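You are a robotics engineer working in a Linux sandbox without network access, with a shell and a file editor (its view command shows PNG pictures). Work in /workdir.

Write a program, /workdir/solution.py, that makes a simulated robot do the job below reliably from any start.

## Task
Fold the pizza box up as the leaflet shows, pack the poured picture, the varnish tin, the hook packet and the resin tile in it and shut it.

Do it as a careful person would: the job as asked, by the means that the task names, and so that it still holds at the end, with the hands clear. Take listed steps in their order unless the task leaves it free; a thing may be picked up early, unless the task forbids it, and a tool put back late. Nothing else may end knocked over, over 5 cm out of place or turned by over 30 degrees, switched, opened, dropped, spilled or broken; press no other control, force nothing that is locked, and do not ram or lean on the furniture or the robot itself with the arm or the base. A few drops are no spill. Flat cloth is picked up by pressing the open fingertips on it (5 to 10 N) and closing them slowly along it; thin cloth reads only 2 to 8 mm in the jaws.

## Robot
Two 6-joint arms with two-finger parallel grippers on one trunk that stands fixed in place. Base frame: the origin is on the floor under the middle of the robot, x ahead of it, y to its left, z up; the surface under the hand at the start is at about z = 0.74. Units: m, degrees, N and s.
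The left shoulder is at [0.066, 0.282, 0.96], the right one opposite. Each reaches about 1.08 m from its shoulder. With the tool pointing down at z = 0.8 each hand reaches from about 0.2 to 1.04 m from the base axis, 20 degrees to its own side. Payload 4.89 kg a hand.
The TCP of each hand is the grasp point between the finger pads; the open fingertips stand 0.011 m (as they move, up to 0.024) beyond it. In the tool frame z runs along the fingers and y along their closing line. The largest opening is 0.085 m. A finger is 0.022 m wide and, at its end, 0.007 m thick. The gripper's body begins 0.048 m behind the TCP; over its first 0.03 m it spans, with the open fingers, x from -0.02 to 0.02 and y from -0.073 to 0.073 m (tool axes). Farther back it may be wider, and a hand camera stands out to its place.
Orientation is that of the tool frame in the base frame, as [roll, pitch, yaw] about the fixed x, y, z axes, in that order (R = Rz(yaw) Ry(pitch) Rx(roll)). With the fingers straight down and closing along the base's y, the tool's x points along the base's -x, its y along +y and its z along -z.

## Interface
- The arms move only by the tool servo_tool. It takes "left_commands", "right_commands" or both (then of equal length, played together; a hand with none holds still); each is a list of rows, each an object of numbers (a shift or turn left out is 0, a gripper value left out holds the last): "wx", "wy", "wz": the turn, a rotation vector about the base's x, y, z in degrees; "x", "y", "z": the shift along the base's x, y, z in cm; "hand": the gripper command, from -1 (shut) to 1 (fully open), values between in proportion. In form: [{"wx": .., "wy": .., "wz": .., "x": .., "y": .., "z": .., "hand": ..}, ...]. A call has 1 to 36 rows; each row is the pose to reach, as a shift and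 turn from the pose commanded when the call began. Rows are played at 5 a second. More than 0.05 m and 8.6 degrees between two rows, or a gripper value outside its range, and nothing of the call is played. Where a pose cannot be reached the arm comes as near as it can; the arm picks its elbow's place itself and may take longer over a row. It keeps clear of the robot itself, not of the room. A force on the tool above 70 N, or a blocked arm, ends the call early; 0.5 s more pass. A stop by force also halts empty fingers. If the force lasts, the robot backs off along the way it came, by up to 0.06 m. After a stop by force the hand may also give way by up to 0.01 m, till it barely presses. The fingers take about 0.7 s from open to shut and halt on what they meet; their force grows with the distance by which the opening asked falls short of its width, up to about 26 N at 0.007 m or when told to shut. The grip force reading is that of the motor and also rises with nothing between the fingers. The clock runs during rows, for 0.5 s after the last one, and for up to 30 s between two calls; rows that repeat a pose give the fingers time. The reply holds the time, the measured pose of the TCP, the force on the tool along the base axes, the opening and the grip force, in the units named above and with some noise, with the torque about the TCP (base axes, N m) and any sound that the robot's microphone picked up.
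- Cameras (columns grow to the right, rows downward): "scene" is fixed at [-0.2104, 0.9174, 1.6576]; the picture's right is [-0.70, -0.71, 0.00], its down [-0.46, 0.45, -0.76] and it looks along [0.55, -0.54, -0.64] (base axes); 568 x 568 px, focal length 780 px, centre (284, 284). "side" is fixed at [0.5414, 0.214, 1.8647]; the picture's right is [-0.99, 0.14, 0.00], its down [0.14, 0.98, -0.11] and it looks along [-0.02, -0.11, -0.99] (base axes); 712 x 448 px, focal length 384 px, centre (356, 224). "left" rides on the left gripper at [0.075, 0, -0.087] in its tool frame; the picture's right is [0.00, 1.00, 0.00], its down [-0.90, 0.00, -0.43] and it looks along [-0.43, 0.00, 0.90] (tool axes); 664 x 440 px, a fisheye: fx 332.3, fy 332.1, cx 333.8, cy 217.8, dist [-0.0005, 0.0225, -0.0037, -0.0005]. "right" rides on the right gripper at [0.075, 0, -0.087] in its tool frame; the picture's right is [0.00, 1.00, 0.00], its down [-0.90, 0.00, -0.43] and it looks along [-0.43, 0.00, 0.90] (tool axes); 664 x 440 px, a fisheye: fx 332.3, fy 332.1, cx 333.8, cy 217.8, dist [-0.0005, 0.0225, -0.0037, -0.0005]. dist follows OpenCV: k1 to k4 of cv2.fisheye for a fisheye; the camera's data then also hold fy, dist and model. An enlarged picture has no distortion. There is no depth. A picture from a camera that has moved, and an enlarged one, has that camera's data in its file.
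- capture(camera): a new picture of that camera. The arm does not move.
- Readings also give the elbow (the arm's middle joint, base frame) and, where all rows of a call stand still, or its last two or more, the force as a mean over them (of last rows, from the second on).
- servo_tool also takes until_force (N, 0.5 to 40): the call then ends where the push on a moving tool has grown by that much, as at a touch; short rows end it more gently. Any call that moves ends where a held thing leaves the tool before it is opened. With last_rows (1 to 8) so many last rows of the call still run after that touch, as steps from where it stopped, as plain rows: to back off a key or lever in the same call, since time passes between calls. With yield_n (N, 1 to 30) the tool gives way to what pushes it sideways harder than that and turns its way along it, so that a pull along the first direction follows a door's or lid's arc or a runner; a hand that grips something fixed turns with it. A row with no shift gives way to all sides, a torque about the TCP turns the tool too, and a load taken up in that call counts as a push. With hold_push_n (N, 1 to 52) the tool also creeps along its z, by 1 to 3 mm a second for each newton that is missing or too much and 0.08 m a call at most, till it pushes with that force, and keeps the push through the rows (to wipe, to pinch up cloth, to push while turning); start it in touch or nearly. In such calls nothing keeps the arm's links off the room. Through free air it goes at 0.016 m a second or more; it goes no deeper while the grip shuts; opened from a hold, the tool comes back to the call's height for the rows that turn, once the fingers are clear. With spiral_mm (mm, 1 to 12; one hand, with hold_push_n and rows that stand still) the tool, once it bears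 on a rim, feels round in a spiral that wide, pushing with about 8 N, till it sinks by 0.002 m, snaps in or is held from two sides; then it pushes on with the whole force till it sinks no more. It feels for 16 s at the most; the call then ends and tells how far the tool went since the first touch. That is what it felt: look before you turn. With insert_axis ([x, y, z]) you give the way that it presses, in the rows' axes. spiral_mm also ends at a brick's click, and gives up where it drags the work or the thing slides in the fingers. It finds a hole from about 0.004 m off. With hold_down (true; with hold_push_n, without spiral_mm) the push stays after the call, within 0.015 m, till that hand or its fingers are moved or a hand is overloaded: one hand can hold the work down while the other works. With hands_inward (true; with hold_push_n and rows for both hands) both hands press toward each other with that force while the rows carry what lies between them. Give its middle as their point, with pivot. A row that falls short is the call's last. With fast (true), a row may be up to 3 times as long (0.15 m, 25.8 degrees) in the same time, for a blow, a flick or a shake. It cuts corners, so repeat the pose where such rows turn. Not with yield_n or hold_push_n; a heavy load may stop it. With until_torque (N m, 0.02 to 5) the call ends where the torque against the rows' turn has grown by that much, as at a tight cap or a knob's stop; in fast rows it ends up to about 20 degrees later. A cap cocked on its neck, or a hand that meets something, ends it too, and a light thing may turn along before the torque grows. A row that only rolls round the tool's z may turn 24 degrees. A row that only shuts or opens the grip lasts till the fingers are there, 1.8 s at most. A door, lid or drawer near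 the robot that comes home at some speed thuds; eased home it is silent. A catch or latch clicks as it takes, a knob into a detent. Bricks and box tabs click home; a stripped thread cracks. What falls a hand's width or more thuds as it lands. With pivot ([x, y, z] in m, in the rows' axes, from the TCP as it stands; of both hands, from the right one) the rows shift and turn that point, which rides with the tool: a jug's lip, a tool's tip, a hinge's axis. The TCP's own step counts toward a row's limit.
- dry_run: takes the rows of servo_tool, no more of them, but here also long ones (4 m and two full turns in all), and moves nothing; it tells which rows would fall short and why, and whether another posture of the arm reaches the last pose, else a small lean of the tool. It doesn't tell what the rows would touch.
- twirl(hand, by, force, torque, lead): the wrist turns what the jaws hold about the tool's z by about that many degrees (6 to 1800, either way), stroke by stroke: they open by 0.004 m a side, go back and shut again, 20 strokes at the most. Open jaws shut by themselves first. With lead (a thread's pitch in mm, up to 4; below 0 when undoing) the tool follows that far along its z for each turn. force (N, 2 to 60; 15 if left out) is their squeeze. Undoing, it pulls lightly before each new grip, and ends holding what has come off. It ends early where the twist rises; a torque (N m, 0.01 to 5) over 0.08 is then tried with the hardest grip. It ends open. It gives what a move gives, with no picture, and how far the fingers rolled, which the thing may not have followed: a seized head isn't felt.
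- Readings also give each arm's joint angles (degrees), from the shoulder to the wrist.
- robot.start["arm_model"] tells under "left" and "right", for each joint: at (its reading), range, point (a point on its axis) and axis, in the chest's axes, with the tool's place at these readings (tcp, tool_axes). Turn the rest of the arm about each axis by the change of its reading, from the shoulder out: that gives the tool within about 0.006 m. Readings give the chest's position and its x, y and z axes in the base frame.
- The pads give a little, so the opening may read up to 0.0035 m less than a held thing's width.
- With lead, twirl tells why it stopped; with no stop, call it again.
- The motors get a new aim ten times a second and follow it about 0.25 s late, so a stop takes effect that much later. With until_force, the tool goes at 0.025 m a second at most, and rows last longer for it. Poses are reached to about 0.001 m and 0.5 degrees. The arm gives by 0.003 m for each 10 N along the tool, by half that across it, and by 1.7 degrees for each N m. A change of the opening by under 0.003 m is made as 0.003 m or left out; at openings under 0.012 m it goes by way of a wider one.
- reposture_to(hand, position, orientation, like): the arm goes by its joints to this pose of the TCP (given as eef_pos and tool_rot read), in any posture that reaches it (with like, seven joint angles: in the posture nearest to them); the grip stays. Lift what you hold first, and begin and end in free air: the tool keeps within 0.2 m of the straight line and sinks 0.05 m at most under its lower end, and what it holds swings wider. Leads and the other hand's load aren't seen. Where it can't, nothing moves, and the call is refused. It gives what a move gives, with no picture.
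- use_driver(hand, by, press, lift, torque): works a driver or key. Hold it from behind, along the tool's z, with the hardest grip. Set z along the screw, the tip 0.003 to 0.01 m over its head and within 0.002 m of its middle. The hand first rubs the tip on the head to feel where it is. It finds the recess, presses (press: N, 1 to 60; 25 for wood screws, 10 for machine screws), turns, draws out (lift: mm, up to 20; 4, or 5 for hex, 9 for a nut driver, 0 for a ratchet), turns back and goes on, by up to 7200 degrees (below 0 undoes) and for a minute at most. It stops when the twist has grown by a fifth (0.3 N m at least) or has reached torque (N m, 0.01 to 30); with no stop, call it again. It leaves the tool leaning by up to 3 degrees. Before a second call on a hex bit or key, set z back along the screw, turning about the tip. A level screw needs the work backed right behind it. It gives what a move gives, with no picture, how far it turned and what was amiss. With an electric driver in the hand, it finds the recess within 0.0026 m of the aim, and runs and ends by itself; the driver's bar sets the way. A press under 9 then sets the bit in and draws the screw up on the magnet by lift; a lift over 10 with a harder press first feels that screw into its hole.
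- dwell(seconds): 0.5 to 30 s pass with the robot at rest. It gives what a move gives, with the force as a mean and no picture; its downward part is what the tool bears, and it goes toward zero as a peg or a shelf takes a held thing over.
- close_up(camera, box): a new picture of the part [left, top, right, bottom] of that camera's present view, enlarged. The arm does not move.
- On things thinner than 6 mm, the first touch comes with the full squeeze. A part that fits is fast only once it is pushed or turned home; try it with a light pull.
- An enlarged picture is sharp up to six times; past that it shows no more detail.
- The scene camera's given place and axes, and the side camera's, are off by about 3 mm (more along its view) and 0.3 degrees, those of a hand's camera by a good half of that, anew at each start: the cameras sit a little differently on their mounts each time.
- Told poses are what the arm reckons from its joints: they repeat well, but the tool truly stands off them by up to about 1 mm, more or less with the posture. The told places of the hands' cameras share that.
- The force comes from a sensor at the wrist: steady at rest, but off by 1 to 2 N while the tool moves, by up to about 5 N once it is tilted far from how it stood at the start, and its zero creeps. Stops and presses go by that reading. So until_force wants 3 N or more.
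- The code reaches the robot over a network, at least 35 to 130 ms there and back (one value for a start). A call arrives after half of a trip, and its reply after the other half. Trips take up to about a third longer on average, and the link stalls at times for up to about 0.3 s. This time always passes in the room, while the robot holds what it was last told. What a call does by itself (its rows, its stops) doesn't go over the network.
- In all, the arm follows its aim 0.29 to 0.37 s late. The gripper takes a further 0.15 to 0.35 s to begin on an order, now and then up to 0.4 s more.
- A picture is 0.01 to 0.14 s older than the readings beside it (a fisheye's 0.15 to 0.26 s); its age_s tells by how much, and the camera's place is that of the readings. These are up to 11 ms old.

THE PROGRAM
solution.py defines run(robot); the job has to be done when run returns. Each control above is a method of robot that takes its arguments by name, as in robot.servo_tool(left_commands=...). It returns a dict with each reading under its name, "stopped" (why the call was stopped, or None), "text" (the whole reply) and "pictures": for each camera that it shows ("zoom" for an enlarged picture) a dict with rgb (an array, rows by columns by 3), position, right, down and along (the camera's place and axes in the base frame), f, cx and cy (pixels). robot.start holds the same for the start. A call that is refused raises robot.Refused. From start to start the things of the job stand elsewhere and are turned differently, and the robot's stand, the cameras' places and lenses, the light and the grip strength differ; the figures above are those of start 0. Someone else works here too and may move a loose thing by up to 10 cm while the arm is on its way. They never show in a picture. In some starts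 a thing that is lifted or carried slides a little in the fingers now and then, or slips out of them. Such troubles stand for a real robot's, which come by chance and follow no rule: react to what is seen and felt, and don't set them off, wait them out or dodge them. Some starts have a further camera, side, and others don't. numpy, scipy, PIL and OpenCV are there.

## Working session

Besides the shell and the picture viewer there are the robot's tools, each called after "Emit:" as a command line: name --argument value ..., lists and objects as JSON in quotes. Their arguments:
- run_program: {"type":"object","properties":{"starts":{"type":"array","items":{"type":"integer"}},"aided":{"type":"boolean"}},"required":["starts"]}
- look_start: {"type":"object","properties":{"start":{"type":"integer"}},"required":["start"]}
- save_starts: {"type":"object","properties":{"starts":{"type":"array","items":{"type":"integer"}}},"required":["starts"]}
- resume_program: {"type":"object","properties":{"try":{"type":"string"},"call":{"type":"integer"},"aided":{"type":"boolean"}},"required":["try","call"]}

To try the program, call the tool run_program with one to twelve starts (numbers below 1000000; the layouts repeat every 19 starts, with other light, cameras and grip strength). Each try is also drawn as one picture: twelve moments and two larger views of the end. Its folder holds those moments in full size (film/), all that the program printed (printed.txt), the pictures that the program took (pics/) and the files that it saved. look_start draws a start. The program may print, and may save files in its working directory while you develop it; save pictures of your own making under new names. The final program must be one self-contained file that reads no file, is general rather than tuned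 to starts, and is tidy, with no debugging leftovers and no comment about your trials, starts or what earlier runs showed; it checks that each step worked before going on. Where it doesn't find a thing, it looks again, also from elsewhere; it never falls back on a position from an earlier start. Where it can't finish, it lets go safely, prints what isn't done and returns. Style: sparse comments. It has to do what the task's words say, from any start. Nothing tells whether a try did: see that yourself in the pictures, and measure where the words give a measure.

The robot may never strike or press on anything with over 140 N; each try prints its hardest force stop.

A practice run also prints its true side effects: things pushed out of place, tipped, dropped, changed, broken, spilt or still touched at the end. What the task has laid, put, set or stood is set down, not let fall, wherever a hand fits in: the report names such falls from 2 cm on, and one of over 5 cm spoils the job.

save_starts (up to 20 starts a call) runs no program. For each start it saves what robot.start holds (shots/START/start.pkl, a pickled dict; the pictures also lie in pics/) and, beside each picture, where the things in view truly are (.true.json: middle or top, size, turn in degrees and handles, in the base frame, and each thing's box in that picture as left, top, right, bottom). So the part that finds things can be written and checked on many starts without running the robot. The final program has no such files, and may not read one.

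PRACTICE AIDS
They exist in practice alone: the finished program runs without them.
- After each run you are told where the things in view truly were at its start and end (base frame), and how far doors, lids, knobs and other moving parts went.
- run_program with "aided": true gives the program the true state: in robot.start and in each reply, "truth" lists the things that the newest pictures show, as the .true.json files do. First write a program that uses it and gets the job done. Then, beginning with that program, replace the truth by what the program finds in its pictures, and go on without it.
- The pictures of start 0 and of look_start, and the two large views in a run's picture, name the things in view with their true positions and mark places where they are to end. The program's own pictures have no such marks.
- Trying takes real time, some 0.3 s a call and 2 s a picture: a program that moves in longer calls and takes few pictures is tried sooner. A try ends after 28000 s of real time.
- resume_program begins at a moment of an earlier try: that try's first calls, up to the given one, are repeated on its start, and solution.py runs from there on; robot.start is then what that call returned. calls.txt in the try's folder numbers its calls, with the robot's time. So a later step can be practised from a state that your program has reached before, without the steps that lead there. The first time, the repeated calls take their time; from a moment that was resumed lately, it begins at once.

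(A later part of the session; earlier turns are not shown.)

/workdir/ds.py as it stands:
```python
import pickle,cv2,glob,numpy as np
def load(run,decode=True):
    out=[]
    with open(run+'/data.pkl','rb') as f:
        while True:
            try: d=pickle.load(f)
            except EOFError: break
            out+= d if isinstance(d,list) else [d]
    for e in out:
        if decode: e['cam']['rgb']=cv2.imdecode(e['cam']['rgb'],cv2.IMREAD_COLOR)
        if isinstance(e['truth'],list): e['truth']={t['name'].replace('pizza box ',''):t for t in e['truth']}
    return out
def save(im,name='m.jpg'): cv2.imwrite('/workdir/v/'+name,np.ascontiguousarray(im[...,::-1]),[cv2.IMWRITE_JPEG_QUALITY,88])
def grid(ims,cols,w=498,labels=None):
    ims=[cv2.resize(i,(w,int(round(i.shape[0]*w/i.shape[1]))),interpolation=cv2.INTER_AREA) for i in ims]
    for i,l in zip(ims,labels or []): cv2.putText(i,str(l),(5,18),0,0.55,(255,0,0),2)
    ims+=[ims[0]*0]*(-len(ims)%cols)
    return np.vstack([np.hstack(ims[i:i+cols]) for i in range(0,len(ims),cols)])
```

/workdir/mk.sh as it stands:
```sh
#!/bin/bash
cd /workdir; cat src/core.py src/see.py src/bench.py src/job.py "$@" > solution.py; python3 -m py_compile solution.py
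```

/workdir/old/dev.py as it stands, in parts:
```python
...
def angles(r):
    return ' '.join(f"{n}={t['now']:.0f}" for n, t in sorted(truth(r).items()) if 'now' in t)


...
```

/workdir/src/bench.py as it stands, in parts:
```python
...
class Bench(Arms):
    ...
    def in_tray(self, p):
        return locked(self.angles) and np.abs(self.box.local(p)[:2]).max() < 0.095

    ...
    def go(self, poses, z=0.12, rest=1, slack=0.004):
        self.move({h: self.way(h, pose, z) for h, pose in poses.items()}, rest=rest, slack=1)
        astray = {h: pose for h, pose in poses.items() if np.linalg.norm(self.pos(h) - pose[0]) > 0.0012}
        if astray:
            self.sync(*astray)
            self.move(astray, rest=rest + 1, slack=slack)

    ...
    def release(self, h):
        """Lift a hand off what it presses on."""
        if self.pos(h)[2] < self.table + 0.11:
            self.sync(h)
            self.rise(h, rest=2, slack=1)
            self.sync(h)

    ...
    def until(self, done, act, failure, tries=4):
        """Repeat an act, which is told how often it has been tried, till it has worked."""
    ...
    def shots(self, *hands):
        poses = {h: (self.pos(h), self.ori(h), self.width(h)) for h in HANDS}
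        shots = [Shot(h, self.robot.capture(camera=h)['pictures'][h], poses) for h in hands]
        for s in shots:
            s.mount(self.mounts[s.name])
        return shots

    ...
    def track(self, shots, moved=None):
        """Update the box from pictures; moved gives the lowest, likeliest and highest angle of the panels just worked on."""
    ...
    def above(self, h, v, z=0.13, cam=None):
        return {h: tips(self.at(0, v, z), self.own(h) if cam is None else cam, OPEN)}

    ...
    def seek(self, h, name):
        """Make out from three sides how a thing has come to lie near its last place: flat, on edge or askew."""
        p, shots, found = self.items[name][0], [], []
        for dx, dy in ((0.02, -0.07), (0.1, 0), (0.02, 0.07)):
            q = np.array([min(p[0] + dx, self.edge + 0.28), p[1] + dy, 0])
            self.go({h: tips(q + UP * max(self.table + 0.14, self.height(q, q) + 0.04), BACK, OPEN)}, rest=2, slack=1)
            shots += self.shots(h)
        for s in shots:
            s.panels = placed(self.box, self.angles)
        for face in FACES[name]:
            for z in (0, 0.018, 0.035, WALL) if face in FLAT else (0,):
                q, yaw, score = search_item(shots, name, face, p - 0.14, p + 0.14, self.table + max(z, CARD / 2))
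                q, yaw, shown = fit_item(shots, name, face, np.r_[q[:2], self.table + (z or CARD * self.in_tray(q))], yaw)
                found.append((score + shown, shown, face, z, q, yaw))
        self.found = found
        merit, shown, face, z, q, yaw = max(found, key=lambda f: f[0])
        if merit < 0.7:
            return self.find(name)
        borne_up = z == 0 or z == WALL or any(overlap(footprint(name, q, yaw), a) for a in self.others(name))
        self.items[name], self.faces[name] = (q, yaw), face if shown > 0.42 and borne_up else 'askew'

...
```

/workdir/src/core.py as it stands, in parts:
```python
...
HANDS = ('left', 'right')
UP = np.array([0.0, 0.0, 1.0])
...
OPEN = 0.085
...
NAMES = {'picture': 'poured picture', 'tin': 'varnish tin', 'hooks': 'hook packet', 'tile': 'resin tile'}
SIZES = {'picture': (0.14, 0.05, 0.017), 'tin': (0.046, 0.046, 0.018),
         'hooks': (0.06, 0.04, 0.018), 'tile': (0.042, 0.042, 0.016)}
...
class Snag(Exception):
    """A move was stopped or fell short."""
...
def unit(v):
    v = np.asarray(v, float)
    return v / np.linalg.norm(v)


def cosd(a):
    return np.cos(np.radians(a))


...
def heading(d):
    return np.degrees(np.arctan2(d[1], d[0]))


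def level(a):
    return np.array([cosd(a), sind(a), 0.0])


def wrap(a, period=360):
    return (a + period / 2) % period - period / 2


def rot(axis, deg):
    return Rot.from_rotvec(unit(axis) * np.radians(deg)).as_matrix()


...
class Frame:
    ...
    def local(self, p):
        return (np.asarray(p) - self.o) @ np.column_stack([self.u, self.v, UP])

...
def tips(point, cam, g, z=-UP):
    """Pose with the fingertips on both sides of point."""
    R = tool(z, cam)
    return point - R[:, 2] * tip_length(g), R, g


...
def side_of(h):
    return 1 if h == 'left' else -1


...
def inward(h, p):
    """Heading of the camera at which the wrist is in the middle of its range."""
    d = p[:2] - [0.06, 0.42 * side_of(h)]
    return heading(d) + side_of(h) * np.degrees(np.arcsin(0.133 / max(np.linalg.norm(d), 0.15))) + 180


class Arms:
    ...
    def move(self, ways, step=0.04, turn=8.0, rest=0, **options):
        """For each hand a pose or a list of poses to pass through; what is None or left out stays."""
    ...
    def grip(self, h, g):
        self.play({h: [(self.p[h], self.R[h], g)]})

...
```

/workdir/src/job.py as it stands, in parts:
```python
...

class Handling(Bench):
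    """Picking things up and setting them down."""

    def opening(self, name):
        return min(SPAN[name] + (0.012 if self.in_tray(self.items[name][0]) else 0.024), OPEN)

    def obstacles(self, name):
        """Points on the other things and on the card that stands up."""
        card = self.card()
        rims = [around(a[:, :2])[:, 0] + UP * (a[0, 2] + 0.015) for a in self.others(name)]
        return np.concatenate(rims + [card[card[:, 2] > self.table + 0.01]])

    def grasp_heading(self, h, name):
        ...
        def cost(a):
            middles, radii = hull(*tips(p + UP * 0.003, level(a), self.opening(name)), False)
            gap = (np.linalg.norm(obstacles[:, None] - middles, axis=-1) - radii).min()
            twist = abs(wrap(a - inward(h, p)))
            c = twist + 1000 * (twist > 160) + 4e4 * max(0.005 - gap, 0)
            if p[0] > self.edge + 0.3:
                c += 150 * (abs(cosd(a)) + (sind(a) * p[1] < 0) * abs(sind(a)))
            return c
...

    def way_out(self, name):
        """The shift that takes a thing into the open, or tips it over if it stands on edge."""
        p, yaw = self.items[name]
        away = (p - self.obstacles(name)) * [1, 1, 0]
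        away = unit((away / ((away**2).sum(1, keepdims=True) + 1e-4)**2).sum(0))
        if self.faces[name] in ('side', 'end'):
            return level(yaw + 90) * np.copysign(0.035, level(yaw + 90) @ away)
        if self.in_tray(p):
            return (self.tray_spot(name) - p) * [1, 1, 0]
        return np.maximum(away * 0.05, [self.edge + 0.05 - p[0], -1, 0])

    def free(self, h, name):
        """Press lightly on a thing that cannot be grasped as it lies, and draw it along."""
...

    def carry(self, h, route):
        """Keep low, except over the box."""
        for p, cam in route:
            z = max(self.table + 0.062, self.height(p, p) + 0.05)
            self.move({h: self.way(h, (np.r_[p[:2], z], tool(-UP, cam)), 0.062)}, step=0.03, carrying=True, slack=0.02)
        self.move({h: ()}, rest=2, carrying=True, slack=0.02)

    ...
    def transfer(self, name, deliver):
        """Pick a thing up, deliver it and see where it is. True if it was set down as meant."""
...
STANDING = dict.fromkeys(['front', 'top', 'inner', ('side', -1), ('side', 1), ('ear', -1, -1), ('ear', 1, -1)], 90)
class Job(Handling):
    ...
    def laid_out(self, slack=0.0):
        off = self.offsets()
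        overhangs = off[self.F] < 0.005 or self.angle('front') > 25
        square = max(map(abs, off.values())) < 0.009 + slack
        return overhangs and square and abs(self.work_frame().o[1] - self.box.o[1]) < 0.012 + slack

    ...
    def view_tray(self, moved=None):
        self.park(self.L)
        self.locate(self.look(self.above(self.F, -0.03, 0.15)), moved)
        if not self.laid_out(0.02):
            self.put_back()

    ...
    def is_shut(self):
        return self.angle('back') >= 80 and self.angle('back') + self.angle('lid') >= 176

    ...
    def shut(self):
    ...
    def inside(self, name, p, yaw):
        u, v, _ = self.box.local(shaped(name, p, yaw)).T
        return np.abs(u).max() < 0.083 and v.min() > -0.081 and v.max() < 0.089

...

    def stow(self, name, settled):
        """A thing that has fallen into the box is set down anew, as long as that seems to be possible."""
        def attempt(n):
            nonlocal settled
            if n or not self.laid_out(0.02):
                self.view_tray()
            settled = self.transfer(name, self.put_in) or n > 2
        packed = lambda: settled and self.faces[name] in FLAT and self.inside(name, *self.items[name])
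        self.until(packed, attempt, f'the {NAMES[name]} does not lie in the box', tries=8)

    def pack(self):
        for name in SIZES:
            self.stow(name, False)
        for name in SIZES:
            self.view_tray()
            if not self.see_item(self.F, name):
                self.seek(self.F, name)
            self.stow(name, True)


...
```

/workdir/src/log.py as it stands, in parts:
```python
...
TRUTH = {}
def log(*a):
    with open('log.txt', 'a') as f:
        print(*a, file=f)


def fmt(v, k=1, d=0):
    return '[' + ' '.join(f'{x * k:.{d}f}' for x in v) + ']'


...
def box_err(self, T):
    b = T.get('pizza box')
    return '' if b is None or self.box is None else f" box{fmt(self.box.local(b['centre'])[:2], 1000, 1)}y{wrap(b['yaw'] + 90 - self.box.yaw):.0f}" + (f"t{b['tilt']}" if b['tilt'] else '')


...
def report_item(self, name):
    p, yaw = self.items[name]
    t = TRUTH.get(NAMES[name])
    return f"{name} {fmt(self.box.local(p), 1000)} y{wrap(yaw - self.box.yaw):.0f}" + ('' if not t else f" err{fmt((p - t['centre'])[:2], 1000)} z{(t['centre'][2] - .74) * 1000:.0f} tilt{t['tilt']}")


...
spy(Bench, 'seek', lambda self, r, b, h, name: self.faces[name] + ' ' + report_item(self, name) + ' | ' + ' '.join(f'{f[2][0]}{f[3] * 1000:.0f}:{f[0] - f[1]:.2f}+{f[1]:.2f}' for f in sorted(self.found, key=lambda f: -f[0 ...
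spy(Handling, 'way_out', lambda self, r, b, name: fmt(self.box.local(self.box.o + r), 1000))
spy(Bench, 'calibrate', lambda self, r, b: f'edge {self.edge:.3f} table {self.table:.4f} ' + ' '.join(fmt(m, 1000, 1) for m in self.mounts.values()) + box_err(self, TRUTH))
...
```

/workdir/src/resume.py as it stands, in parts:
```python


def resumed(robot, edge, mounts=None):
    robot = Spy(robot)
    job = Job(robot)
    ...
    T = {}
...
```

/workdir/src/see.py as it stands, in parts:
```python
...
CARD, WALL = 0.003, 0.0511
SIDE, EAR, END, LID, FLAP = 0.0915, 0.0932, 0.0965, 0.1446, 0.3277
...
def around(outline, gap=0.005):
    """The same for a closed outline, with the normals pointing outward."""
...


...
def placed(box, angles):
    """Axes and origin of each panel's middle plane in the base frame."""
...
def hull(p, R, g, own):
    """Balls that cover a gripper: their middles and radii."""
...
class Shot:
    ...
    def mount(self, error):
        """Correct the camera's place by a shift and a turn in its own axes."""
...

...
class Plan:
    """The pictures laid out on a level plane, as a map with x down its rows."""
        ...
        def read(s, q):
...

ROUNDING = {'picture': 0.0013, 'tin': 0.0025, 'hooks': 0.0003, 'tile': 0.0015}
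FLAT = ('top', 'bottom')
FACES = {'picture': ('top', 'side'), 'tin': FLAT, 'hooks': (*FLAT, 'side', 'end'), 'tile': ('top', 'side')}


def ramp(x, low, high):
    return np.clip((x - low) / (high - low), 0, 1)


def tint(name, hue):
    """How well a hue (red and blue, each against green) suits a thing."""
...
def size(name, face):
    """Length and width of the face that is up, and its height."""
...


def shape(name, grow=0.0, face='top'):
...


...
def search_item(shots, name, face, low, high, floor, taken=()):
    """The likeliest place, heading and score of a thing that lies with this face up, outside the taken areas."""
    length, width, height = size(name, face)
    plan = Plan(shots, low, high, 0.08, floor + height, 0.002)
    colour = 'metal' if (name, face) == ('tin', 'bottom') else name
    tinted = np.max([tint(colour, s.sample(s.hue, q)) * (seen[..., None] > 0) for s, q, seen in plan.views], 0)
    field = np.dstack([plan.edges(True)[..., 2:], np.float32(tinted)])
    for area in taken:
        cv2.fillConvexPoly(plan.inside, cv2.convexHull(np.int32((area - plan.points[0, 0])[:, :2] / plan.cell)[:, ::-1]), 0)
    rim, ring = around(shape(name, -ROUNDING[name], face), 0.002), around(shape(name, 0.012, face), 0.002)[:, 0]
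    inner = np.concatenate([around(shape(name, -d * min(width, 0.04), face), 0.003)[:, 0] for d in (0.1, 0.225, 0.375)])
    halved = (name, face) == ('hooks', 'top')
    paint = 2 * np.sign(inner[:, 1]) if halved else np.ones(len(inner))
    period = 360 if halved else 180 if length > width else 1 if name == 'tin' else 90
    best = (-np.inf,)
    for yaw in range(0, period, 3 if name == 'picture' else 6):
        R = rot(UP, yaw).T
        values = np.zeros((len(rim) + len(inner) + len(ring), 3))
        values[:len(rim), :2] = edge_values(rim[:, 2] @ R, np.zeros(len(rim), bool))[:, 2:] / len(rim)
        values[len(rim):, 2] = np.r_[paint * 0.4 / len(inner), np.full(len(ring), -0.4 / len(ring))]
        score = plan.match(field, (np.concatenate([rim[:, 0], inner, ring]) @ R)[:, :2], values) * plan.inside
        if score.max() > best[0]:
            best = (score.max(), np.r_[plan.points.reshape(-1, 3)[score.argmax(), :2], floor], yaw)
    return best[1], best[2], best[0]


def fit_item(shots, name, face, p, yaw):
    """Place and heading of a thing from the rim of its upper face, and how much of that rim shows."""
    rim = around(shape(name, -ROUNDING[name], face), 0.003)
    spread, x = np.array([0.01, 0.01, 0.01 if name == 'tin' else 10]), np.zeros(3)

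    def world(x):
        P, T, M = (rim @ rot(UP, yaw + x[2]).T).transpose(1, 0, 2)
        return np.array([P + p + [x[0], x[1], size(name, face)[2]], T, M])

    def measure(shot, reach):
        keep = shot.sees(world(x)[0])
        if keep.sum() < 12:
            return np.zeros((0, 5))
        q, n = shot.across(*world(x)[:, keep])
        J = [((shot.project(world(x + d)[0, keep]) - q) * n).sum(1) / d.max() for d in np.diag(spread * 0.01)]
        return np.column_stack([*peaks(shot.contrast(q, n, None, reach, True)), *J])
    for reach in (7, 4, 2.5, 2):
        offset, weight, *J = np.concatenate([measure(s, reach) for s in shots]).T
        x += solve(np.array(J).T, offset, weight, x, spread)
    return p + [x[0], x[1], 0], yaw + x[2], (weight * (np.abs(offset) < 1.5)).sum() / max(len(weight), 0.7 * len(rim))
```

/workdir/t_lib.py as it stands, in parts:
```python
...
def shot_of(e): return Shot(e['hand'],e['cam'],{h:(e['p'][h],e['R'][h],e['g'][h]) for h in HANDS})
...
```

```bash
cd /workdir
cat > t_tb.py <<'E'
from t_lib import *
D=[e for e in load('runs/050_start44') if e['tag'].startswith('seek')]
G=[D[i:i+3] for i in range(0,len(D),3)]
def sh(e):
    s=shot_of(e); s.mount(e['mount']); return s
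for r in (0.0025,0.0015,0.0008,0.0,-0.0007):
  for hgt in (0.018,0.016):
    ROUNDING['tin']=r; SIZES['tin']=(.046,.046,hgt); out=[]
    for g in G[1:8]:
        S=[sh(e) for e in g]; t=[e['truth'] for e in g if 'varnish tin' in e['truth']][0]['varnish tin']
        p=np.r_[t['centre'][:2],0.74]
        q,yaw,shown=fit_item(S,'tin','bottom',p,0)
        out.append('%.2f/%.1f'%(shown,1000*np.linalg.norm((q-p)[:2])))
    print(r,hgt,*out)
E
python3 t_tb.py; python3 t_dr.py 050_start44 tin 2 4
```

```text
0.0025 0.018 0.44/1.3 0.43/1.5 0.42/1.4 0.42/1.3 0.43/1.3 0.45/1.3 0.46/0.8
0.0025 0.016 0.44/0.5 0.43/1.6 0.41/1.7 0.40/1.3 0.43/1.6 0.41/1.6 0.42/1.0
0.0015 0.018 0.63/0.9 0.73/1.0 0.80/0.3 0.87/0.8 0.78/0.8 0.78/0.4 0.79/1.4
0.0015 0.016 0.56/0.8 0.57/0.4 0.62/0.6 0.63/0.7 0.65/0.4 0.68/0.3 0.60/0.4
0.0008 0.018 0.94/1.1 0.98/0.5 0.98/0.6 0.96/1.2 0.98/0.7 0.96/0.6 0.98/1.3
0.0008 0.016 0.95/1.9 0.98/0.6 0.98/0.4 0.96/0.9 0.98/0.5 0.96/0.5 0.98/1.1
0.0 0.018 0.87/1.3 0.63/1.4 0.58/0.3 0.59/1.5 0.60/1.4 0.58/1.0 0.60/1.8
0.0 0.016 0.85/2.4 0.85/1.1 0.77/0.8 0.76/0.8 0.71/1.2 0.79/1.0 0.76/1.7
-0.0007 0.018 0.52/1.5 0.45/1.4 0.46/1.3 0.47/0.9 0.46/1.4 0.45/1.1 0.46/0.8
-0.0007 0.016 0.55/2.7 0.47/1.1 0.48/1.3 0.46/0.8 0.45/1.2 0.51/1.8 0.47/0.5
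17 [589, 717, 743, 769, 795, 824, 842, 872, 902, 942, 976, 1007, 1049, 1097, 1133, 1184, 1218]
```

View /workdir/v/dr.jpg

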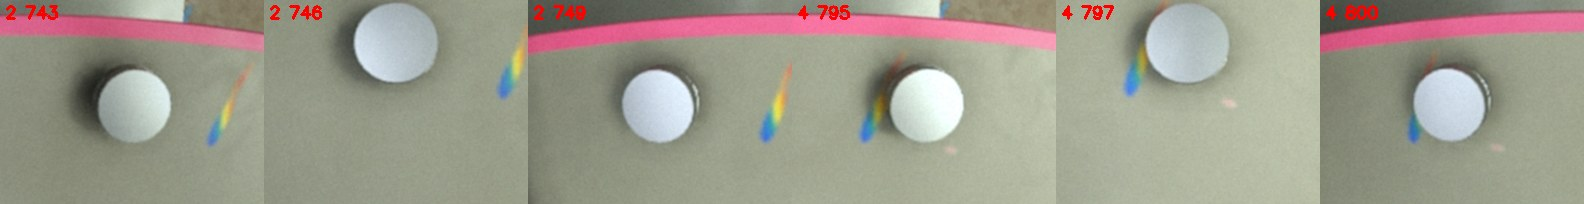

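```bash
cd /workdir && python3 - <<'E'
import re
s=open('src/see.py').read()
s=s.replace("ROUNDING = {'picture': 0.0013, 'tin': 0.0025, 'hooks': 0.0003, 'tile': 0.0015}","ROUNDING = {'picture': 0.0013, 'tin': 0.0025, 'metal': 0.0008, 'hooks': 0.0003, 'tile': 0.0015}")
s=s.replace('''def ramp(x, low, high):''','''def finish(name, face):
    return 'metal' if (name, face) == ('tin', 'bottom') else name


def ramp(x, low, high):''')
s=s.replace('''    plan = Plan(shots, low, high, 0.08, floor + height, 0.002)
    colour = 'metal' if (name, face) == ('tin', 'bottom') else name
    tinted = np.max([tint(colour,''','''    plan, looks = Plan(shots, low, high, 0.08, floor + height, 0.002), finish(name, face)
    tinted = np.max([tint(looks,''')
s=s.replace("rim, ring = around(shape(name, -ROUNDING[name], face), 0.002)","rim, ring = around(shape(name, -ROUNDING[looks], face), 0.002)")
s=s.replace("rim = around(shape(name, -ROUNDING[name], face), 0.003)","rim = around(shape(name, -ROUNDING[finish(name, face)], face), 0.003)")
open('src/see.py','w').write(s)
s=open('src/bench.py').read()
s=s.replace("((0.02, -0.07), (0.1, 0), (0.02, 0.07))","((0.0, -0.07), (0.06, 0), (0.0, 0.07))")
open('src/bench.py','w').write(s)
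E
cat > src/x.py <<'E'


def tell(self, name):
    self.go(self.above(self.F, -0.03, 0.15), rest=2, slack=1)
    self.shots(self.F)
    t, b = TRUTH[NAMES[name]], TRUTH['pizza box']
    log('TRUE', name, fmt(self.box.local(t['centre']), 1000), 'tilt', t['tilt'], 'yaw', round(wrap(t['yaw'] - self.box.yaw)), box_err(self, TRUTH))
    self.items[name] = (np.r_[t['centre'][:2], self.table + CARD], t['yaw'])
    return np.array(t['centre'])


def drag(self, h, name, by, force):
    top = self.items[name][0] + UP * SIZES[name][2]
    P = lambda z: tips(top + UP * z, -self.u, 0.0)
    self.go({h: P(0.025)})
    if self.move({h: P(-0.03)}, step=0.003, until_force=3):
        self.move({h: ()}, rest=3, hold_push_n=force)
        self.move({h: (self.p[h] + by,)}, step=0.004, rest=1, hold_push_n=force)
    self.release(h)
    log('DRAG', name, force, fmt(self.box.local(self.box.o + by), 1000))


def run(robot):
    self = resumed(robot, 0.479, [[0.00134, 5e-05, 5e-05, 0.00239, -0.00099, 0.00114], [-0.00083, 0.00183, 0.001, -0.00199, 0.00305, -0.0013]])
    self.angles.update(STANDING)
    try:
        for name in ('tile', 'hooks', 'tin', 'picture'):
            self.stow(name, False)
            self.view_tray()
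            tell(self, name)
            for k, force in enumerate((2, 5, 10)):
                drag(self, self.F, name, self.v * 0.02 * (-1)**k * (-1 if name == 'picture' else 1) * (0.5 if name == 'picture' else 1), force)
                tell(self, name)
                self.view_tray()
    except Exception:
        log('!!' + traceback.format_exc())
E
./mk.sh src/log.py src/resume.py src/x.py
```

```text
(no output)
```

Emit:
resume_program --try "048_start44" --call 249 --aided true

```text
start 44: the program ran to its end; ended at 1217 s after 354 calls; force stops 0; side effects: none; picture: runs/051_start44/film.png
truly, at the start (base frame, m): pizza box middle [0.709, -0.025, 0.741], turned 160.0 degrees; poured picture middle [0.681, 0.353, 0.748], turned 142.0 degrees; pizza box inside top [0.708, -0.027, 0.743], turned 160.0 degrees; varnish tin middle [0.563, 0.153, 0.749], turned 24.0 degrees; hook packet middle [0.607, -0.462, 0.749], turned 178.0 degrees; resin tile middle [0.736, -0.397, 0.748], turned -114.0 degrees; pizza box right front ear middle [0.641, 0.129, 0.741], turned to -0.0 degrees (shut 90.0, open 0.0); pizza box right side middle [0.6, 0.014, 0.741], turned to 0.0 degrees (shut 90.0, open 0.0); pizza box lid middle [0.629, -0.248, 0.741], turned to 0.0 degrees (shut 90.0, open 0.0); pizza box lid flap middle [0.592, -0.352, 0.741], turned to 0.0 degrees (shut 90.0, open 0.0); pizza box right lid wing middle [0.529, -0.215, 0.741], turned to 0.0 degrees (shut 90.0, open 0.0); pizza box left lid wing middle [0.728, -0.286, 0.741], turned to 0.0 degrees (shut 90.0, open 0.0); pizza box front wall middle [0.75, 0.089, 0.741], turned to -0.0 degrees (shut 90.0, open 0.0); pizza box wall top middle [0.759, 0.114, 0.741], turned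 to -0.0 degrees (shut 90.0, open 0.0); pizza box back wall middle [0.668, -0.139, 0.741], turned to -0.0 degrees (shut 90.0, open 0.0); pizza box inner wall middle [0.768, 0.14, 0.741], turned to 0.0 degrees (shut 90.0, open 0.0)
truly, at the end (base frame, m): pizza box middle [0.55, -0.012, 0.741], turned -179.0 degrees; poured picture middle [0.681, 0.351, 0.748], turned 142.0 degrees; pizza box inside top [0.55, -0.014, 0.743], turned -179.0 degrees; varnish tin middle [0.497, -0.006, 0.752], turned 30.0 degrees; hook packet middle [0.552, 0.004, 0.752], turned -89.0 degrees; resin tile middle [0.604, -0.007, 0.751], turned -180.0 degrees; pizza box lid flap middle [0.553, -0.306, 0.883], turned to 56.7 degrees (shut 90.0, open 0.0); pizza box left lid wing middle [0.637, -0.22, 0.832], turned to 95.1 degrees (shut 90.0, open 0.0); pizza box lid middle [0.552, -0.228, 0.815], turned to 1.8 degrees (shut 90.0, open 0.0); pizza box right lid wing middle [0.467, -0.222, 0.832], turned to 95.2 degrees (shut 90.0, open 0.0); pizza box left front ear middle [0.611, 0.082, 0.766], turned to 89.6 degrees (shut 90.0, open 0.0); pizza box back wall middle [0.551, -0.13, 0.754], turned to 30.4 degrees (shut 90.0, open 0.0); pizza box left back ear middle [0.616, -0.107, 0.765], turned to 85.3 degrees (shut 90.0, open 0.0); pizza box wall top middle [0.549, 0.081, 0.789], turned to 92.5 degrees (shut 90.0, open 0.0); pizza box front wall middle [0.549, 0.084, 0.766], turned to 89.4 degrees (shut 90.0, open 0.0); pizza box inner wall middle [0.549, 0.077, 0.766], turned to 86.7 degrees (shut 90.0, open 0.0)
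truly, parts that move: pizza box right front ear turns from 90 (shut) to 0 (open) degrees: -0 at the start, -0 to 89.6 on the way, 89.6 at the end; pizza box right side turns from 90 (shut) to 0 (open) degrees: 0 at the start, 0 to 90 on the way, 90 at the end; pizza box lid turns from 90 (shut) to 0 (open) degrees: 0 at the start, 0 to 2.2 on the way, 1.8 at the end; pizza box lid flap turns from 90 (shut) to 0 (open) degrees: 0 at the start, 0 to 56.8 on the way, 56.7 at the end; pizza box right lid wing turns from 90 (shut) to 0 (open) degrees: 0 at the start, 0 to 95.2 on the way, 95.2 at the end; pizza box left lid wing turns from 90 (shut) to 0 (open) degrees: 0 at the start, 0 to 95.1 on the way, 95.1 at the end; pizza box front wall turns from 90 (shut) to 0 (open) degrees: -0 at the start, -0 to 89.4 on the way, 89.4 at the end; pizza box wall top turns from 90 (shut) to 0 (open) degrees: -0 at the start, -0 to 92.5 on the way, 92.5 at the end
```

```bash
cd /workdir && grep -E "TRUE|DRAG|!!|Error" runs/051_start44/log.txt | cut -c1-150
```

```text
TRUE tile [54 -22 11] tilt 0 yaw -91  box[1.1 1.7]y-1
DRAG tile 2 [-0 20 0]
TRUE tile [55 -3 11] tilt 0 yaw -91  box[1.1 1.7]y-1
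DRAG tile 5 [0 -20 0]
TRUE tile [54 -22 11] tilt 0 yaw -90  box[1.0 1.7]y-0
DRAG tile 10 [-0 20 0]
TRUE tile [55 -2 11] tilt 0 yaw -90  box[0.9 1.6]y-0
TRUE hooks [3 -16 12] tilt 0 yaw 0  box[0.9 1.5]y-0
DRAG hooks 2 [0 20 0]
TRUE hooks [4 -11 12] tilt 0 yaw 0  box[1.9 4.5]y-0
DRAG hooks 5 [-0 -20 0]
TRUE hooks [3 -20 12] tilt 0 yaw -1  box[2.1 -4.4]y-1
DRAG hooks 10 [0 20 0]
TRUE hooks [5 -5 12] tilt 0 yaw 1  box[3.2 11.3]y1
TRUE tin [-52 -22 12] tilt 0 yaw 119  box[0.8 1.6]y0
DRAG tin 2 [0 20 0]
TRUE tin [-52 -5 12] tilt 0 yaw 119  box[0.8 1.6]y0
DRAG tin 5 [-0 -20 0]
TRUE tin [-52 -24 12] tilt 0 yaw 119  box[0.8 1.4]y0
DRAG tin 10 [0 20 0]
TRUE tin [-52 -5 12] tilt 0 yaw 119  box[0.8 1.7]y0
    !!SNAG tray_spot<put_in ('no room in the box',)
    !!SNAG tray_spot<put_in ('no room in the box',)
    !!SNAG tray_spot<put_in ('no room in the box',)
    !!SNAG tray_spot<put_in ('no room in the box',)
    !!SNAG tray_spot<put_in ('no room in the box',)
    !!SNAG tray_spot<put_in ('no room in the box',)
    !!SNAG tray_spot<put_in ('no room in the box',)
    !!SNAG tray_spot<put_in ('no room in the box',)
!!Traceback (most recent call last):
```

```bash
cd /workdir
python3 - <<'E'
s=open('src/job.py').read()
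a=s.index("    def way_out(self, name):"); b=s.index("    def carry(self, h, route):")
s=s[:a]+'''    def way_out(self, h, name, may_push):
        """A shift that takes a thing into the open or tips it over: by how much, and where and how the fingers go down."""
        (p, yaw), face, obstacles = self.items[name], self.faces[name], self.obstacles(name)
        half, R, plans = np.array(size(name, face)[:2]) / 2, rot(UP, yaw)[:, :2], []
        for a in range(0, 360, 15):
            d = level(a)
            cams = [level(inward(h, p) + wrap(a + turn - inward(h, p), 180)) for turn in (0, 90)]
            room = lambda q: max((clearance(obstacles, tips(q, cam, 0.0)), i) for i, cam in enumerate(cams))
            behind = (p - d * (np.abs(d @ R) @ half + 0.014)) * [1, 1, 0] + UP * (self.table + 0.008)
            pushing = may_push and face not in ON_EDGE and room(behind)[0] > 0
            start = behind if pushing else p + UP * 0.018
            for length in (0.02, 0.035, 0.05):
                way = p + np.outer(np.linspace(0, length, 4), d)
                gaps = (np.abs((obstacles - way[:, None]) @ R) - half).max(2).min(1)
                astray = not self.in_tray(p) and abs(way[-1, 0] - self.edge - 0.19) > max(0.14, abs(p[0] - self.edge - 0.19))
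                merit = min(gaps[-1], 0.03) + gaps.min() + 0.012 * pushing - 0.1 * length - astray
                merit += (face in ON_EDGE) * length * abs(d @ R[:, 1])
                plans.append((merit, d * (length + 0.005 * pushing), start, cams[room(start)[1]], pushing))
        return max(plans, key=lambda plan: plan[0])[1:]

    def free(self, h, name):
        """Push a thing that cannot be grasped as it lies, or press lightly on it and draw it along, by turns."""
        self.push_next = not self.push_next
        by, start, cam, pushing = self.way_out(h, name, not self.push_next)
        P = lambda z: tips(np.r_[start[:2], self.table + z], cam, 0.0)
        self.go({h: P(0.1)})
        self.move({h: P(-0.005)}, step=0.003, until_force=3)
        if pushing:
            self.move({h: [(self.p[h] + UP * 0.003,), (self.p[h] + UP * 0.003 + by,)]}, step=0.004, until_force=10)
        else:
            self.move({h: (self.p[h] + by,)}, step=0.004, rest=1, hold_push_n=4)
        self.release(h)
        self.track(self.shots(*HANDS))
        self.seek(h, name)

'''+s[b:]
s=s.replace('''    """Picking things up and setting them down."""

''','''    """Picking things up and setting them down."""
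    push_next = True

''')
s=s.replace('''            middles, radii = hull(*tips(p + UP * 0.003, level(a), self.opening(name)), False)
            gap = (np.linalg.norm(obstacles[:, None] - middles, axis=-1) - radii).min()
''','''            gap = clearance(obstacles, tips(p + UP * 0.003, level(a), self.opening(name)))
''')
s=s.replace('''

class Handling(Bench):''','''

def clearance(points, pose):
    middles, radii = hull(*pose, False)
    return (np.linalg.norm(points[:, None] - middles, axis=-1) - radii).min()


class Handling(Bench):''')
a=s.index("    def stow(self, name, settled):"); b=s.index("    def pack(self):")
s=s[:a]+'''    def stow(self, name, settled):
        """A thing that has fallen into the box is set down anew, as long as that seems to be possible."""
        tries = 0

        def packed():
            neat = self.faces[name] in FLAT and self.inside(name, *self.items[name])
            return neat and (settled or tries > 4) or tries > 7 and self.in_tray(self.items[name][0])

        def attempt(n):
            nonlocal settled, tries
            tries += 1
            if n or not self.laid_out(0.02):
                self.view_tray()
            settled = self.transfer(name, self.put_in)
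        self.until(packed, attempt, f'the {NAMES[name]} does not lie in the box', tries=10)

'''+s[b:]
open('src/job.py','w').write(s)
s=open('src/see.py').read()
s=s.replace("FLAT = ('top', 'bottom')\n","FLAT, ON_EDGE = ('top', 'bottom'), ('side', 'end')\n").replace("(*FLAT, 'side', 'end')","FLAT + ON_EDGE")
open('src/see.py','w').write(s)
s=open('src/bench.py').read()
s=s.replace("found.append((score + shown, shown,","found.append((score + shown - 0.15 * (face in ON_EDGE), shown,")
open('src/bench.py','w').write(s)
s=open('src/log.py').read()
s=s.replace("lambda self, r, b, name: fmt(self.box.local(self.box.o + r), 1000))","lambda self, r, b, h, name, m: fmt(self.box.local(self.box.o + r[0]), 1000) + ' from ' + fmt(self.box.local(r[1]), 1000) + (' push' if r[3] else ' drag'))")
s=s.replace("""z{(t['centre'][2] - .74) * 1000:.0f} tilt{t['tilt']}")""","""z{(t['centre'][2] - .74) * 1000:.0f} tilt{t['tilt']}")""")
open('src/log.py','w').write(s)
E
cat > src/inject.py <<'E'


_carry, DROPS = Handling.carry, {}


def dev_carry(self, h, route):
    f = sys._getframe(1)
    name = f.f_locals.get('name')
    if f.f_code.co_name != 'put_in' or DROPS.get(name, 0) >= TIMES:
        return _carry(self, h, route)
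    DROPS[name] = DROPS.get(name, 0) + 1
    a, cam0 = route[-2] if len(route) > 1 else (self.p[h], self.R[h][:, 0])
    b, cam1 = route[-1]
    ts = np.linspace(0, 1, 50)
    k = np.argmin([abs(np.abs(self.box.local(a + (b - a) * t)[:2]).max() - 0.092) for t in ts])
    d = unit((b - a) * [1, 1, 0])
    if self.in_tray(a):
        a = b - level(RNG.uniform(0, 360)) * 0.03
        q, cam = a, level(heading(cam1) + RNG.uniform(-40, 40))
    else:
        q = a + (b - a) * ts[k] + d * RNG.uniform(*SPREAD)
        cam = level(heading(cam0) + wrap(heading(cam1) - heading(cam0)) * ts[k])
    _carry(self, h, route[:-1] + [(q, cam)])
    if LEAN:
        R = rot(self.R[h][:, 0], LEAN * (1 if self.R[h][1, 1] * side_of(h) > 0 else -1)) @ self.R[h]
        if R[1, 2] * side_of(h) > 0:
            R = rot(self.R[h][:, 0], -LEAN * (1 if self.R[h][1, 1] * side_of(h) > 0 else -1)) @ self.R[h]
        self.move({h: [(self.p[h] + UP * 0.04,), (self.p[h] + UP * 0.04, R)]}, slack=1)
    log('DROP', name, fmt(self.box.local(q)[:2], 1000))
    self.grip(h, OPEN)
    self.move({h: (self.p[h] + d * 0.04 + UP * 0.02 * bool(LEAN),)}, slack=1)
    raise Snag('injected')


Handling.carry = dev_carry
E
cat > src/x.py <<'E'
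TIMES, RNG, SPREAD, LEAN = 1, np.random.default_rng(2), (-0.02, 0.035), 0


def run(robot):
    self = resumed(robot, 0.479, [[0.00134, 5e-05, 5e-05, 0.00239, -0.00099, 0.00114], [-0.00083, 0.00183, 0.001, -0.00199, 0.00305, -0.0013]])
    self.angles.update(STANDING)
    try:
        self.pack()
        self.shut()
        log('!!SHUT', self.is_shut())
    except Failed as e:
        log('!!FAILED', e)
    except Exception:
        log('!!' + traceback.format_exc())
    for name in SIZES:
        log('!!END', name, fmt(self.box.local(self.items[name][0]), 1000), self.faces[name])
E
cat > P <<'E'
#!/bin/bash
# P [run-glob]: short log of item handling
for d in /workdir/runs/${1:-$(ls /workdir/runs | tail -1)}; do echo "### $d"; grep -E "DROP|seek |way_out|!!|find |Error|File" $d/log.txt | grep -v "injected\|^[0-9]* go<\|roll_front\|click\|lower_lid" | sed 's/^ *//' | cut -c1-${W:-130}; done
E
./mk.sh src/log.py src/resume.py src/inject.py src/x.py
```

```text
(no output)
```

Emit:
resume_program --try "048_start44" --call 249 --aided true

```text
start 44: the program ran to its end; ended at 1229 s after 356 calls; force stops 0; side effects: home hooks was dropped, not set down; picture: runs/052_start44/film.png
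truly, at the start (base frame, m): pizza box middle [0.709, -0.025, 0.741], turned 160.0 degrees; poured picture middle [0.681, 0.353, 0.748], turned 142.0 degrees; pizza box inside top [0.708, -0.027, 0.743], turned 160.0 degrees; varnish tin middle [0.563, 0.153, 0.749], turned 24.0 degrees; hook packet middle [0.607, -0.462, 0.749], turned 178.0 degrees; resin tile middle [0.736, -0.397, 0.748], turned -114.0 degrees; pizza box right front ear middle [0.641, 0.129, 0.741], turned to -0.0 degrees (shut 90.0, open 0.0); pizza box right side middle [0.6, 0.014, 0.741], turned to 0.0 degrees (shut 90.0, open 0.0); pizza box lid middle [0.629, -0.248, 0.741], turned to 0.0 degrees (shut 90.0, open 0.0); pizza box lid flap middle [0.592, -0.352, 0.741], turned to 0.0 degrees (shut 90.0, open 0.0); pizza box right lid wing middle [0.529, -0.215, 0.741], turned to 0.0 degrees (shut 90.0, open 0.0); pizza box left lid wing middle [0.728, -0.286, 0.741], turned to 0.0 degrees (shut 90.0, open 0.0); pizza box front wall middle [0.75, 0.089, 0.741], turned to -0.0 degrees (shut 90.0, open 0.0); pizza box wall top middle [0.759, 0.114, 0.741], turned to -0.0 degrees (shut 90.0, open 0.0); pizza box back wall middle [0.668, -0.139, 0.741], turned to -0.0 degrees (shut 90.0, open 0.0); pizza box inner wall middle [0.768, 0.14, 0.741], turned to 0.0 degrees (shut 90.0, open 0.0)
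truly, at the end (base frame, m): pizza box middle [0.551, 0.005, 0.741], turned -180.0 degrees; poured picture middle [0.55, -0.047, 0.751], turned 90.0 degrees; pizza box inside top [0.551, 0.004, 0.743], turned -180.0 degrees; varnish tin middle [0.497, 0.029, 0.752], turned 44.0 degrees; hook packet middle [0.613, 0.004, 0.771], turned -52.0 degrees; resin tile middle [0.815, 0.025, 0.761], turned 180.0 degrees; pizza box lid flap middle [0.553, -0.291, 0.878], turned to 56.7 degrees (shut 90.0, open 0.0); pizza box left front ear middle [0.613, 0.099, 0.766], turned to 89.6 degrees (shut 90.0, open 0.0); pizza box left side middle [0.643, 0.006, 0.766], turned to 89.3 degrees (shut 90.0, open 0.0); pizza box wall top middle [0.55, 0.099, 0.789], turned to 91.1 degrees (shut 90.0, open 0.0); pizza box inner wall middle [0.55, 0.095, 0.766], turned to 88.1 degrees (shut 90.0, open 0.0); pizza box front wall middle [0.55, 0.102, 0.766], turned to 89.4 degrees (shut 90.0, open 0.0); box leaflet middle [0.984, -0.023, 0.873], turned -94.0 degrees; pizza box left lid wing middle [0.638, -0.204, 0.83], turned to 95.0 degrees (shut 90.0, open 0.0); pizza box left back ear middle [0.617, -0.089, 0.766], turned to 85.4 degrees (shut 90.0, open 0.0); pizza box lid middle [0.553, -0.212, 0.812], turned to 1.5 degrees (shut 90.0, open 0.0)
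truly, parts that move: pizza box right front ear turns from 90 (shut) to 0 (open) degrees: -0 at the start, -0 to 89.6 on the way, 89.6 at the end; pizza box right side turns from 90 (shut) to 0 (open) degrees: 0 at the start, 0 to 90 on the way, 90 at the end; pizza box lid turns from 90 (shut) to 0 (open) degrees: 0 at the start, 0 to 2.2 on the way, 1.5 at the end; pizza box lid flap turns from 90 (shut) to 0 (open) degrees: 0 at the start, 0 to 56.8 on the way, 56.7 at the end; pizza box right lid wing turns from 90 (shut) to 0 (open) degrees: 0 at the start, 0 to 95.2 on the way, 95.2 at the end; pizza box left lid wing turns from 90 (shut) to 0 (open) degrees: 0 at the start, 0 to 95.1 on the way, 95 at the end; pizza box front wall turns from 90 (shut) to 0 (open) degrees: -0 at the start, -0 to 89.5 on the way, 89.4 at the end; pizza box wall top turns from 90 (shut) to 0 (open) degrees: -0 at the start, -0 to 92.5 on the way, 91.1 at the end
```

```bash
cd /workdir && ./P
```

```text
### /workdir/runs/052_start44
DROP picture [45 -96]
seek top picture [45 -95 51] y118 err[1 0] z59 tilt2 | t51:0.87+0.59 t35:0.84+0.50 t18:0.58+0.49
DROP tin [-27 -94]
seek top tin [-28 -95 51] y90 err[-2 1] z60 tilt4 | t51:1.22+0.79 b51:0.73+0.72 t35:0.91+0.43
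DROP hooks [67 -1]
seek side hooks [70 -3 3] y-136 err[6 7] z33 tilt64 | s0:0.76+0.56 t0:0.70+0.54 b0:0.60+0.55
way_out [48 -12 0] from [70 -3 21] drag
seek side hooks [67 -5 3] y-142 err[4 9] z32 tilt63 | s0:0.82+0.55 t0:0.68+0.57 e0:0.60+0.60
way_out [-48 -13 0] from [67 -5 21] drag
seek side hooks [68 -5 3] y-142 err[4 9] z32 tilt63 | s0:0.81+0.64 t0:0.66+0.56 e0:0.58+0.54
way_out [-50 0 0] from [68 -5 21] drag
seek side hooks [49 0 3] y-143 err[-4 7] z33 tilt90 | s0:0.81+0.57 e0:0.64+0.63 t35:0.67+0.42
way_out [13 -48 0] from [49 0 21] drag
seek side hooks [68 -2 3] y-137 err[4 8] z32 tilt67 | s0:0.80+0.57 t0:0.66+0.56 e0:0.58+0.60
way_out [48 -13 0] from [68 -2 21] drag
seek side hooks [66 -4 3] y-139 err[3 8] z32 tilt67 | s0:0.83+0.61 e0:0.60+0.57 t0:0.62+0.46
way_out [-50 -0 0] from [66 -4 21] drag
seek side hooks [51 -0 3] y-139 err[-4 6] z33 tilt90 | s0:0.81+0.54 e0:0.65+0.59 t35:0.70+0.35
way_out [13 -48 0] from [51 -0 21] drag
seek side hooks [68 -4 3] y-140 err[4 8] z31 tilt65 | s0:0.82+0.59 t0:0.68+0.56 e0:0.56+0.58
DROP tile [105 6]
seek side tile [113 -17 0] y180 err[-2 1] z21 tilt90 | s0:0.64+0.78 t18:0.49+0.50 t0:0.47+0.45
way_out [50 0 0] from [113 -18 18] drag
seek askew tile [155 -19 18] y92 err[-9 2] z21 tilt90 | t18:0.63+0.44 t0:0.57+0.49 s0:0.59+0.45
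way_out [25 0 0] from [120 -19 8] push
seek side tile [164 -19 0] y-179 err[0 2] z21 tilt90 | s0:0.63+0.68 t0:0.48+0.66 t35:0.37+0.61
way_out [50 0 0] from [165 -19 18] drag
track !!NO c0.50 moved[0 0]y0.0 box[0.6 2.7]y-0 e+-=97/90 w+=0/95
seek side tile [201 -15 0] y-178 err[-13 -1] z21 tilt90 | s0:0.59+0.52 t18:0.63+0.46 t0:0.60+0.42
way_out [50 0 0] from [201 -16 18] drag
seek top tile [268 -18 0] y91 err[4 1] z21 tilt90 | t0:0.75+0.59 t18:0.78+0.42 s0:0.55+0.55
see_item !!NO tile [269 -17 0] y91 err[4 1] z21 tilt90
seek top tile [269 -19 0] y92 err[4 3] z21 tilt90 | t0:0.72+0.60 t18:0.76+0.40 s0:0.54+0.53
see_item !!NO tile [269 -19 0] y92 err[4 3] z21 tilt90
seek top tile [270 -17 0] y92 err[5 1] z21 tilt90 | t0:0.73+0.57 t18:0.78+0.44 s0:0.55+0.50
see_item !!NO tile [270 -17 0] y92 err[5 1] z21 tilt90
seek top tile [269 -17 0] y91 err[5 0] z21 tilt90 | t0:0.72+0.60 t18:0.77+0.47 s0:0.53+0.52
see_item !!NO tile [270 -16 0] y91 err[5 0] z21 tilt90
seek top tile [269 -19 0] y93 err[5 3] z21 tilt90 | t0:0.72+0.60 t18:0.76+0.44 s0:0.54+0.50
see_item !!NO tile [269 -20 0] y93 err[5 3] z21 tilt90
seek top tile [270 -17 0] y91 err[5 0] z21 tilt90 | t0:0.72+0.60 t18:0.76+0.41 s0:0.53+0.50
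!!FAILED the resin tile does not lie in the box
!!END picture [-1 51 3] top
!!END tin [-53 -23 3] top
!!END hooks [68 -4 3] side
!!END tile [270 -17 0] top
```

```bash
cd /workdir && python3 t_dr.py 052_start44 hooks 2 5 && cp v/dr.jpg v/a.jpg && python3 t_dr.py 052_start44 tile 10 14 && python3 -c "
import cv2,numpy as np
cv2.imwrite('v/dr.jpg',np.vstack([cv2.imread('v/a.jpg'),cv2.imread('v/dr.jpg')]))"
```

```text
20 [589, 658, 737, 774, 803, 833, 863, 895, 939, 968, 1011, 1043, 1073, 1103, 1132, 1150, 1168, 1187, 1205, 1224]
20 [589, 658, 737, 774, 803, 833, 863, 895, 939, 968, 1011, 1043, 1073, 1103, 1132, 1150, 1168, 1187, 1205, 1224]
```

View /workdir/v/dr.jpg

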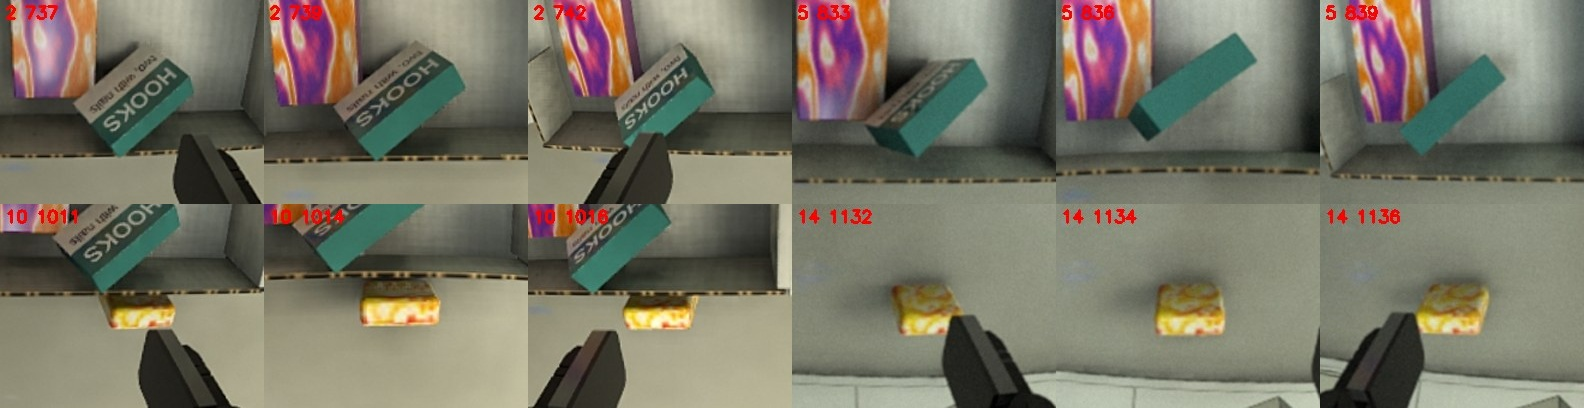

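```bash
cd /workdir
python3 - <<'E'
s=open('src/job.py').read()
a=s.index("    def way_out(self, h, name, may_push):"); b=s.index("    def carry(self, h, route):")
s=s[:a]+'''    def way_out(self, h, name, z):
        """A shift that takes a thing into the open or tips it over, and where and how the fingers go down for it."""
        (p, yaw), face, obstacles = self.items[name], self.faces[name], self.obstacles(name)
        half, R, plans = np.array(size(name, face)[:2]) / 2, rot(UP, yaw)[:, :2], []
        for a in range(0, 360, 15):
            d, margin = level(a), 0.003 if face in FLAT else 0.012
            cams = [level(inward(h, p) + wrap(a + turn - inward(h, p), 180)) for turn in (0, 90)]
            room = lambda q, z: [clearance(obstacles, tips(np.r_[q[:2], self.table + z], cam, 0.0)) for cam in cams]
            behind = p - d * (np.abs(d @ R) @ half + 0.011 + margin)
            pushing = self.shoves % 3 > 0 and max(room(behind, z + 0.008)) > 0
            start = behind if pushing else p
            cam = cams[np.argmax(room(start, z + 0.008 if pushing else 0.02))]
            for length in (0.02, 0.035, 0.05):
                way = p + np.outer(np.linspace(0, length, 4), d)
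                gaps = (np.abs((obstacles - way[:, None]) @ R) - half).max(2).min(1)
                merit = min(gaps[-1], 0.03) + gaps.min() - 0.1 * length + 0.004 * cosd(a - 110 * self.shoves)
                merit += pushing * (0.015 + (face in ON_EDGE) * (length + 0.01) * abs(d @ R[:, 1]))
                merit -= (not self.in_tray(p)) * max(abs(way[-1, 0] - self.edge - 0.17) - 0.1, 0)
                plans.append((merit, d * (length + margin * pushing), start, cam, pushing))
        return max(plans, key=lambda plan: plan[0])[1:]

    def free(self, h, name):
        """Push a thing that cannot be grasped as it lies, high up if it stands; failing that, press on it and draw it."""
        self.shoves += 1
        z = 0 if self.faces[name] in FLAT else 0.024
        by, start, cam, pushing = self.way_out(h, name, z)
        P = lambda z: tips(np.r_[start[:2], self.table + z], cam, 0.0)
        self.go({h: P(0.1)})
        self.move({h: P(z * pushing - 0.001)}, step=0.003, until_force=3)
        if pushing:
            self.move({h: [(self.p[h] + UP * 0.003,), (self.p[h] + UP * 0.003 + by,)]}, step=0.004, until_force=10)
        else:
            self.move({h: (self.p[h] + by,)}, step=0.004, rest=1, hold_push_n=4)
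        self.release(h)
        self.seek(h, name)

'''+s[b:]
s=s.replace("    push_next = True\n","    shoves = 0\n")
s=s.replace('''                self.seek(h, name)
                return False
            if seen and low''','''                self.seek(h, name)
                if np.linalg.norm(self.items[name][0] - p) < 0.008:
                    self.faces[name] = 'askew'
                return False
            if seen and low''')
open('src/job.py','w').write(s)
s=open('src/bench.py').read()
s=s.replace('''        for s in shots:
            s.panels = placed(self.box, self.angles)
''','''        if self.in_tray(p):
            self.track(shots)
        for s in shots:
            s.panels = placed(self.box, self.angles)
''')
open('src/bench.py','w').write(s)
E
./mk.sh src/log.py src/resume.py src/inject.py src/x.py
```

```text
(no output)
```

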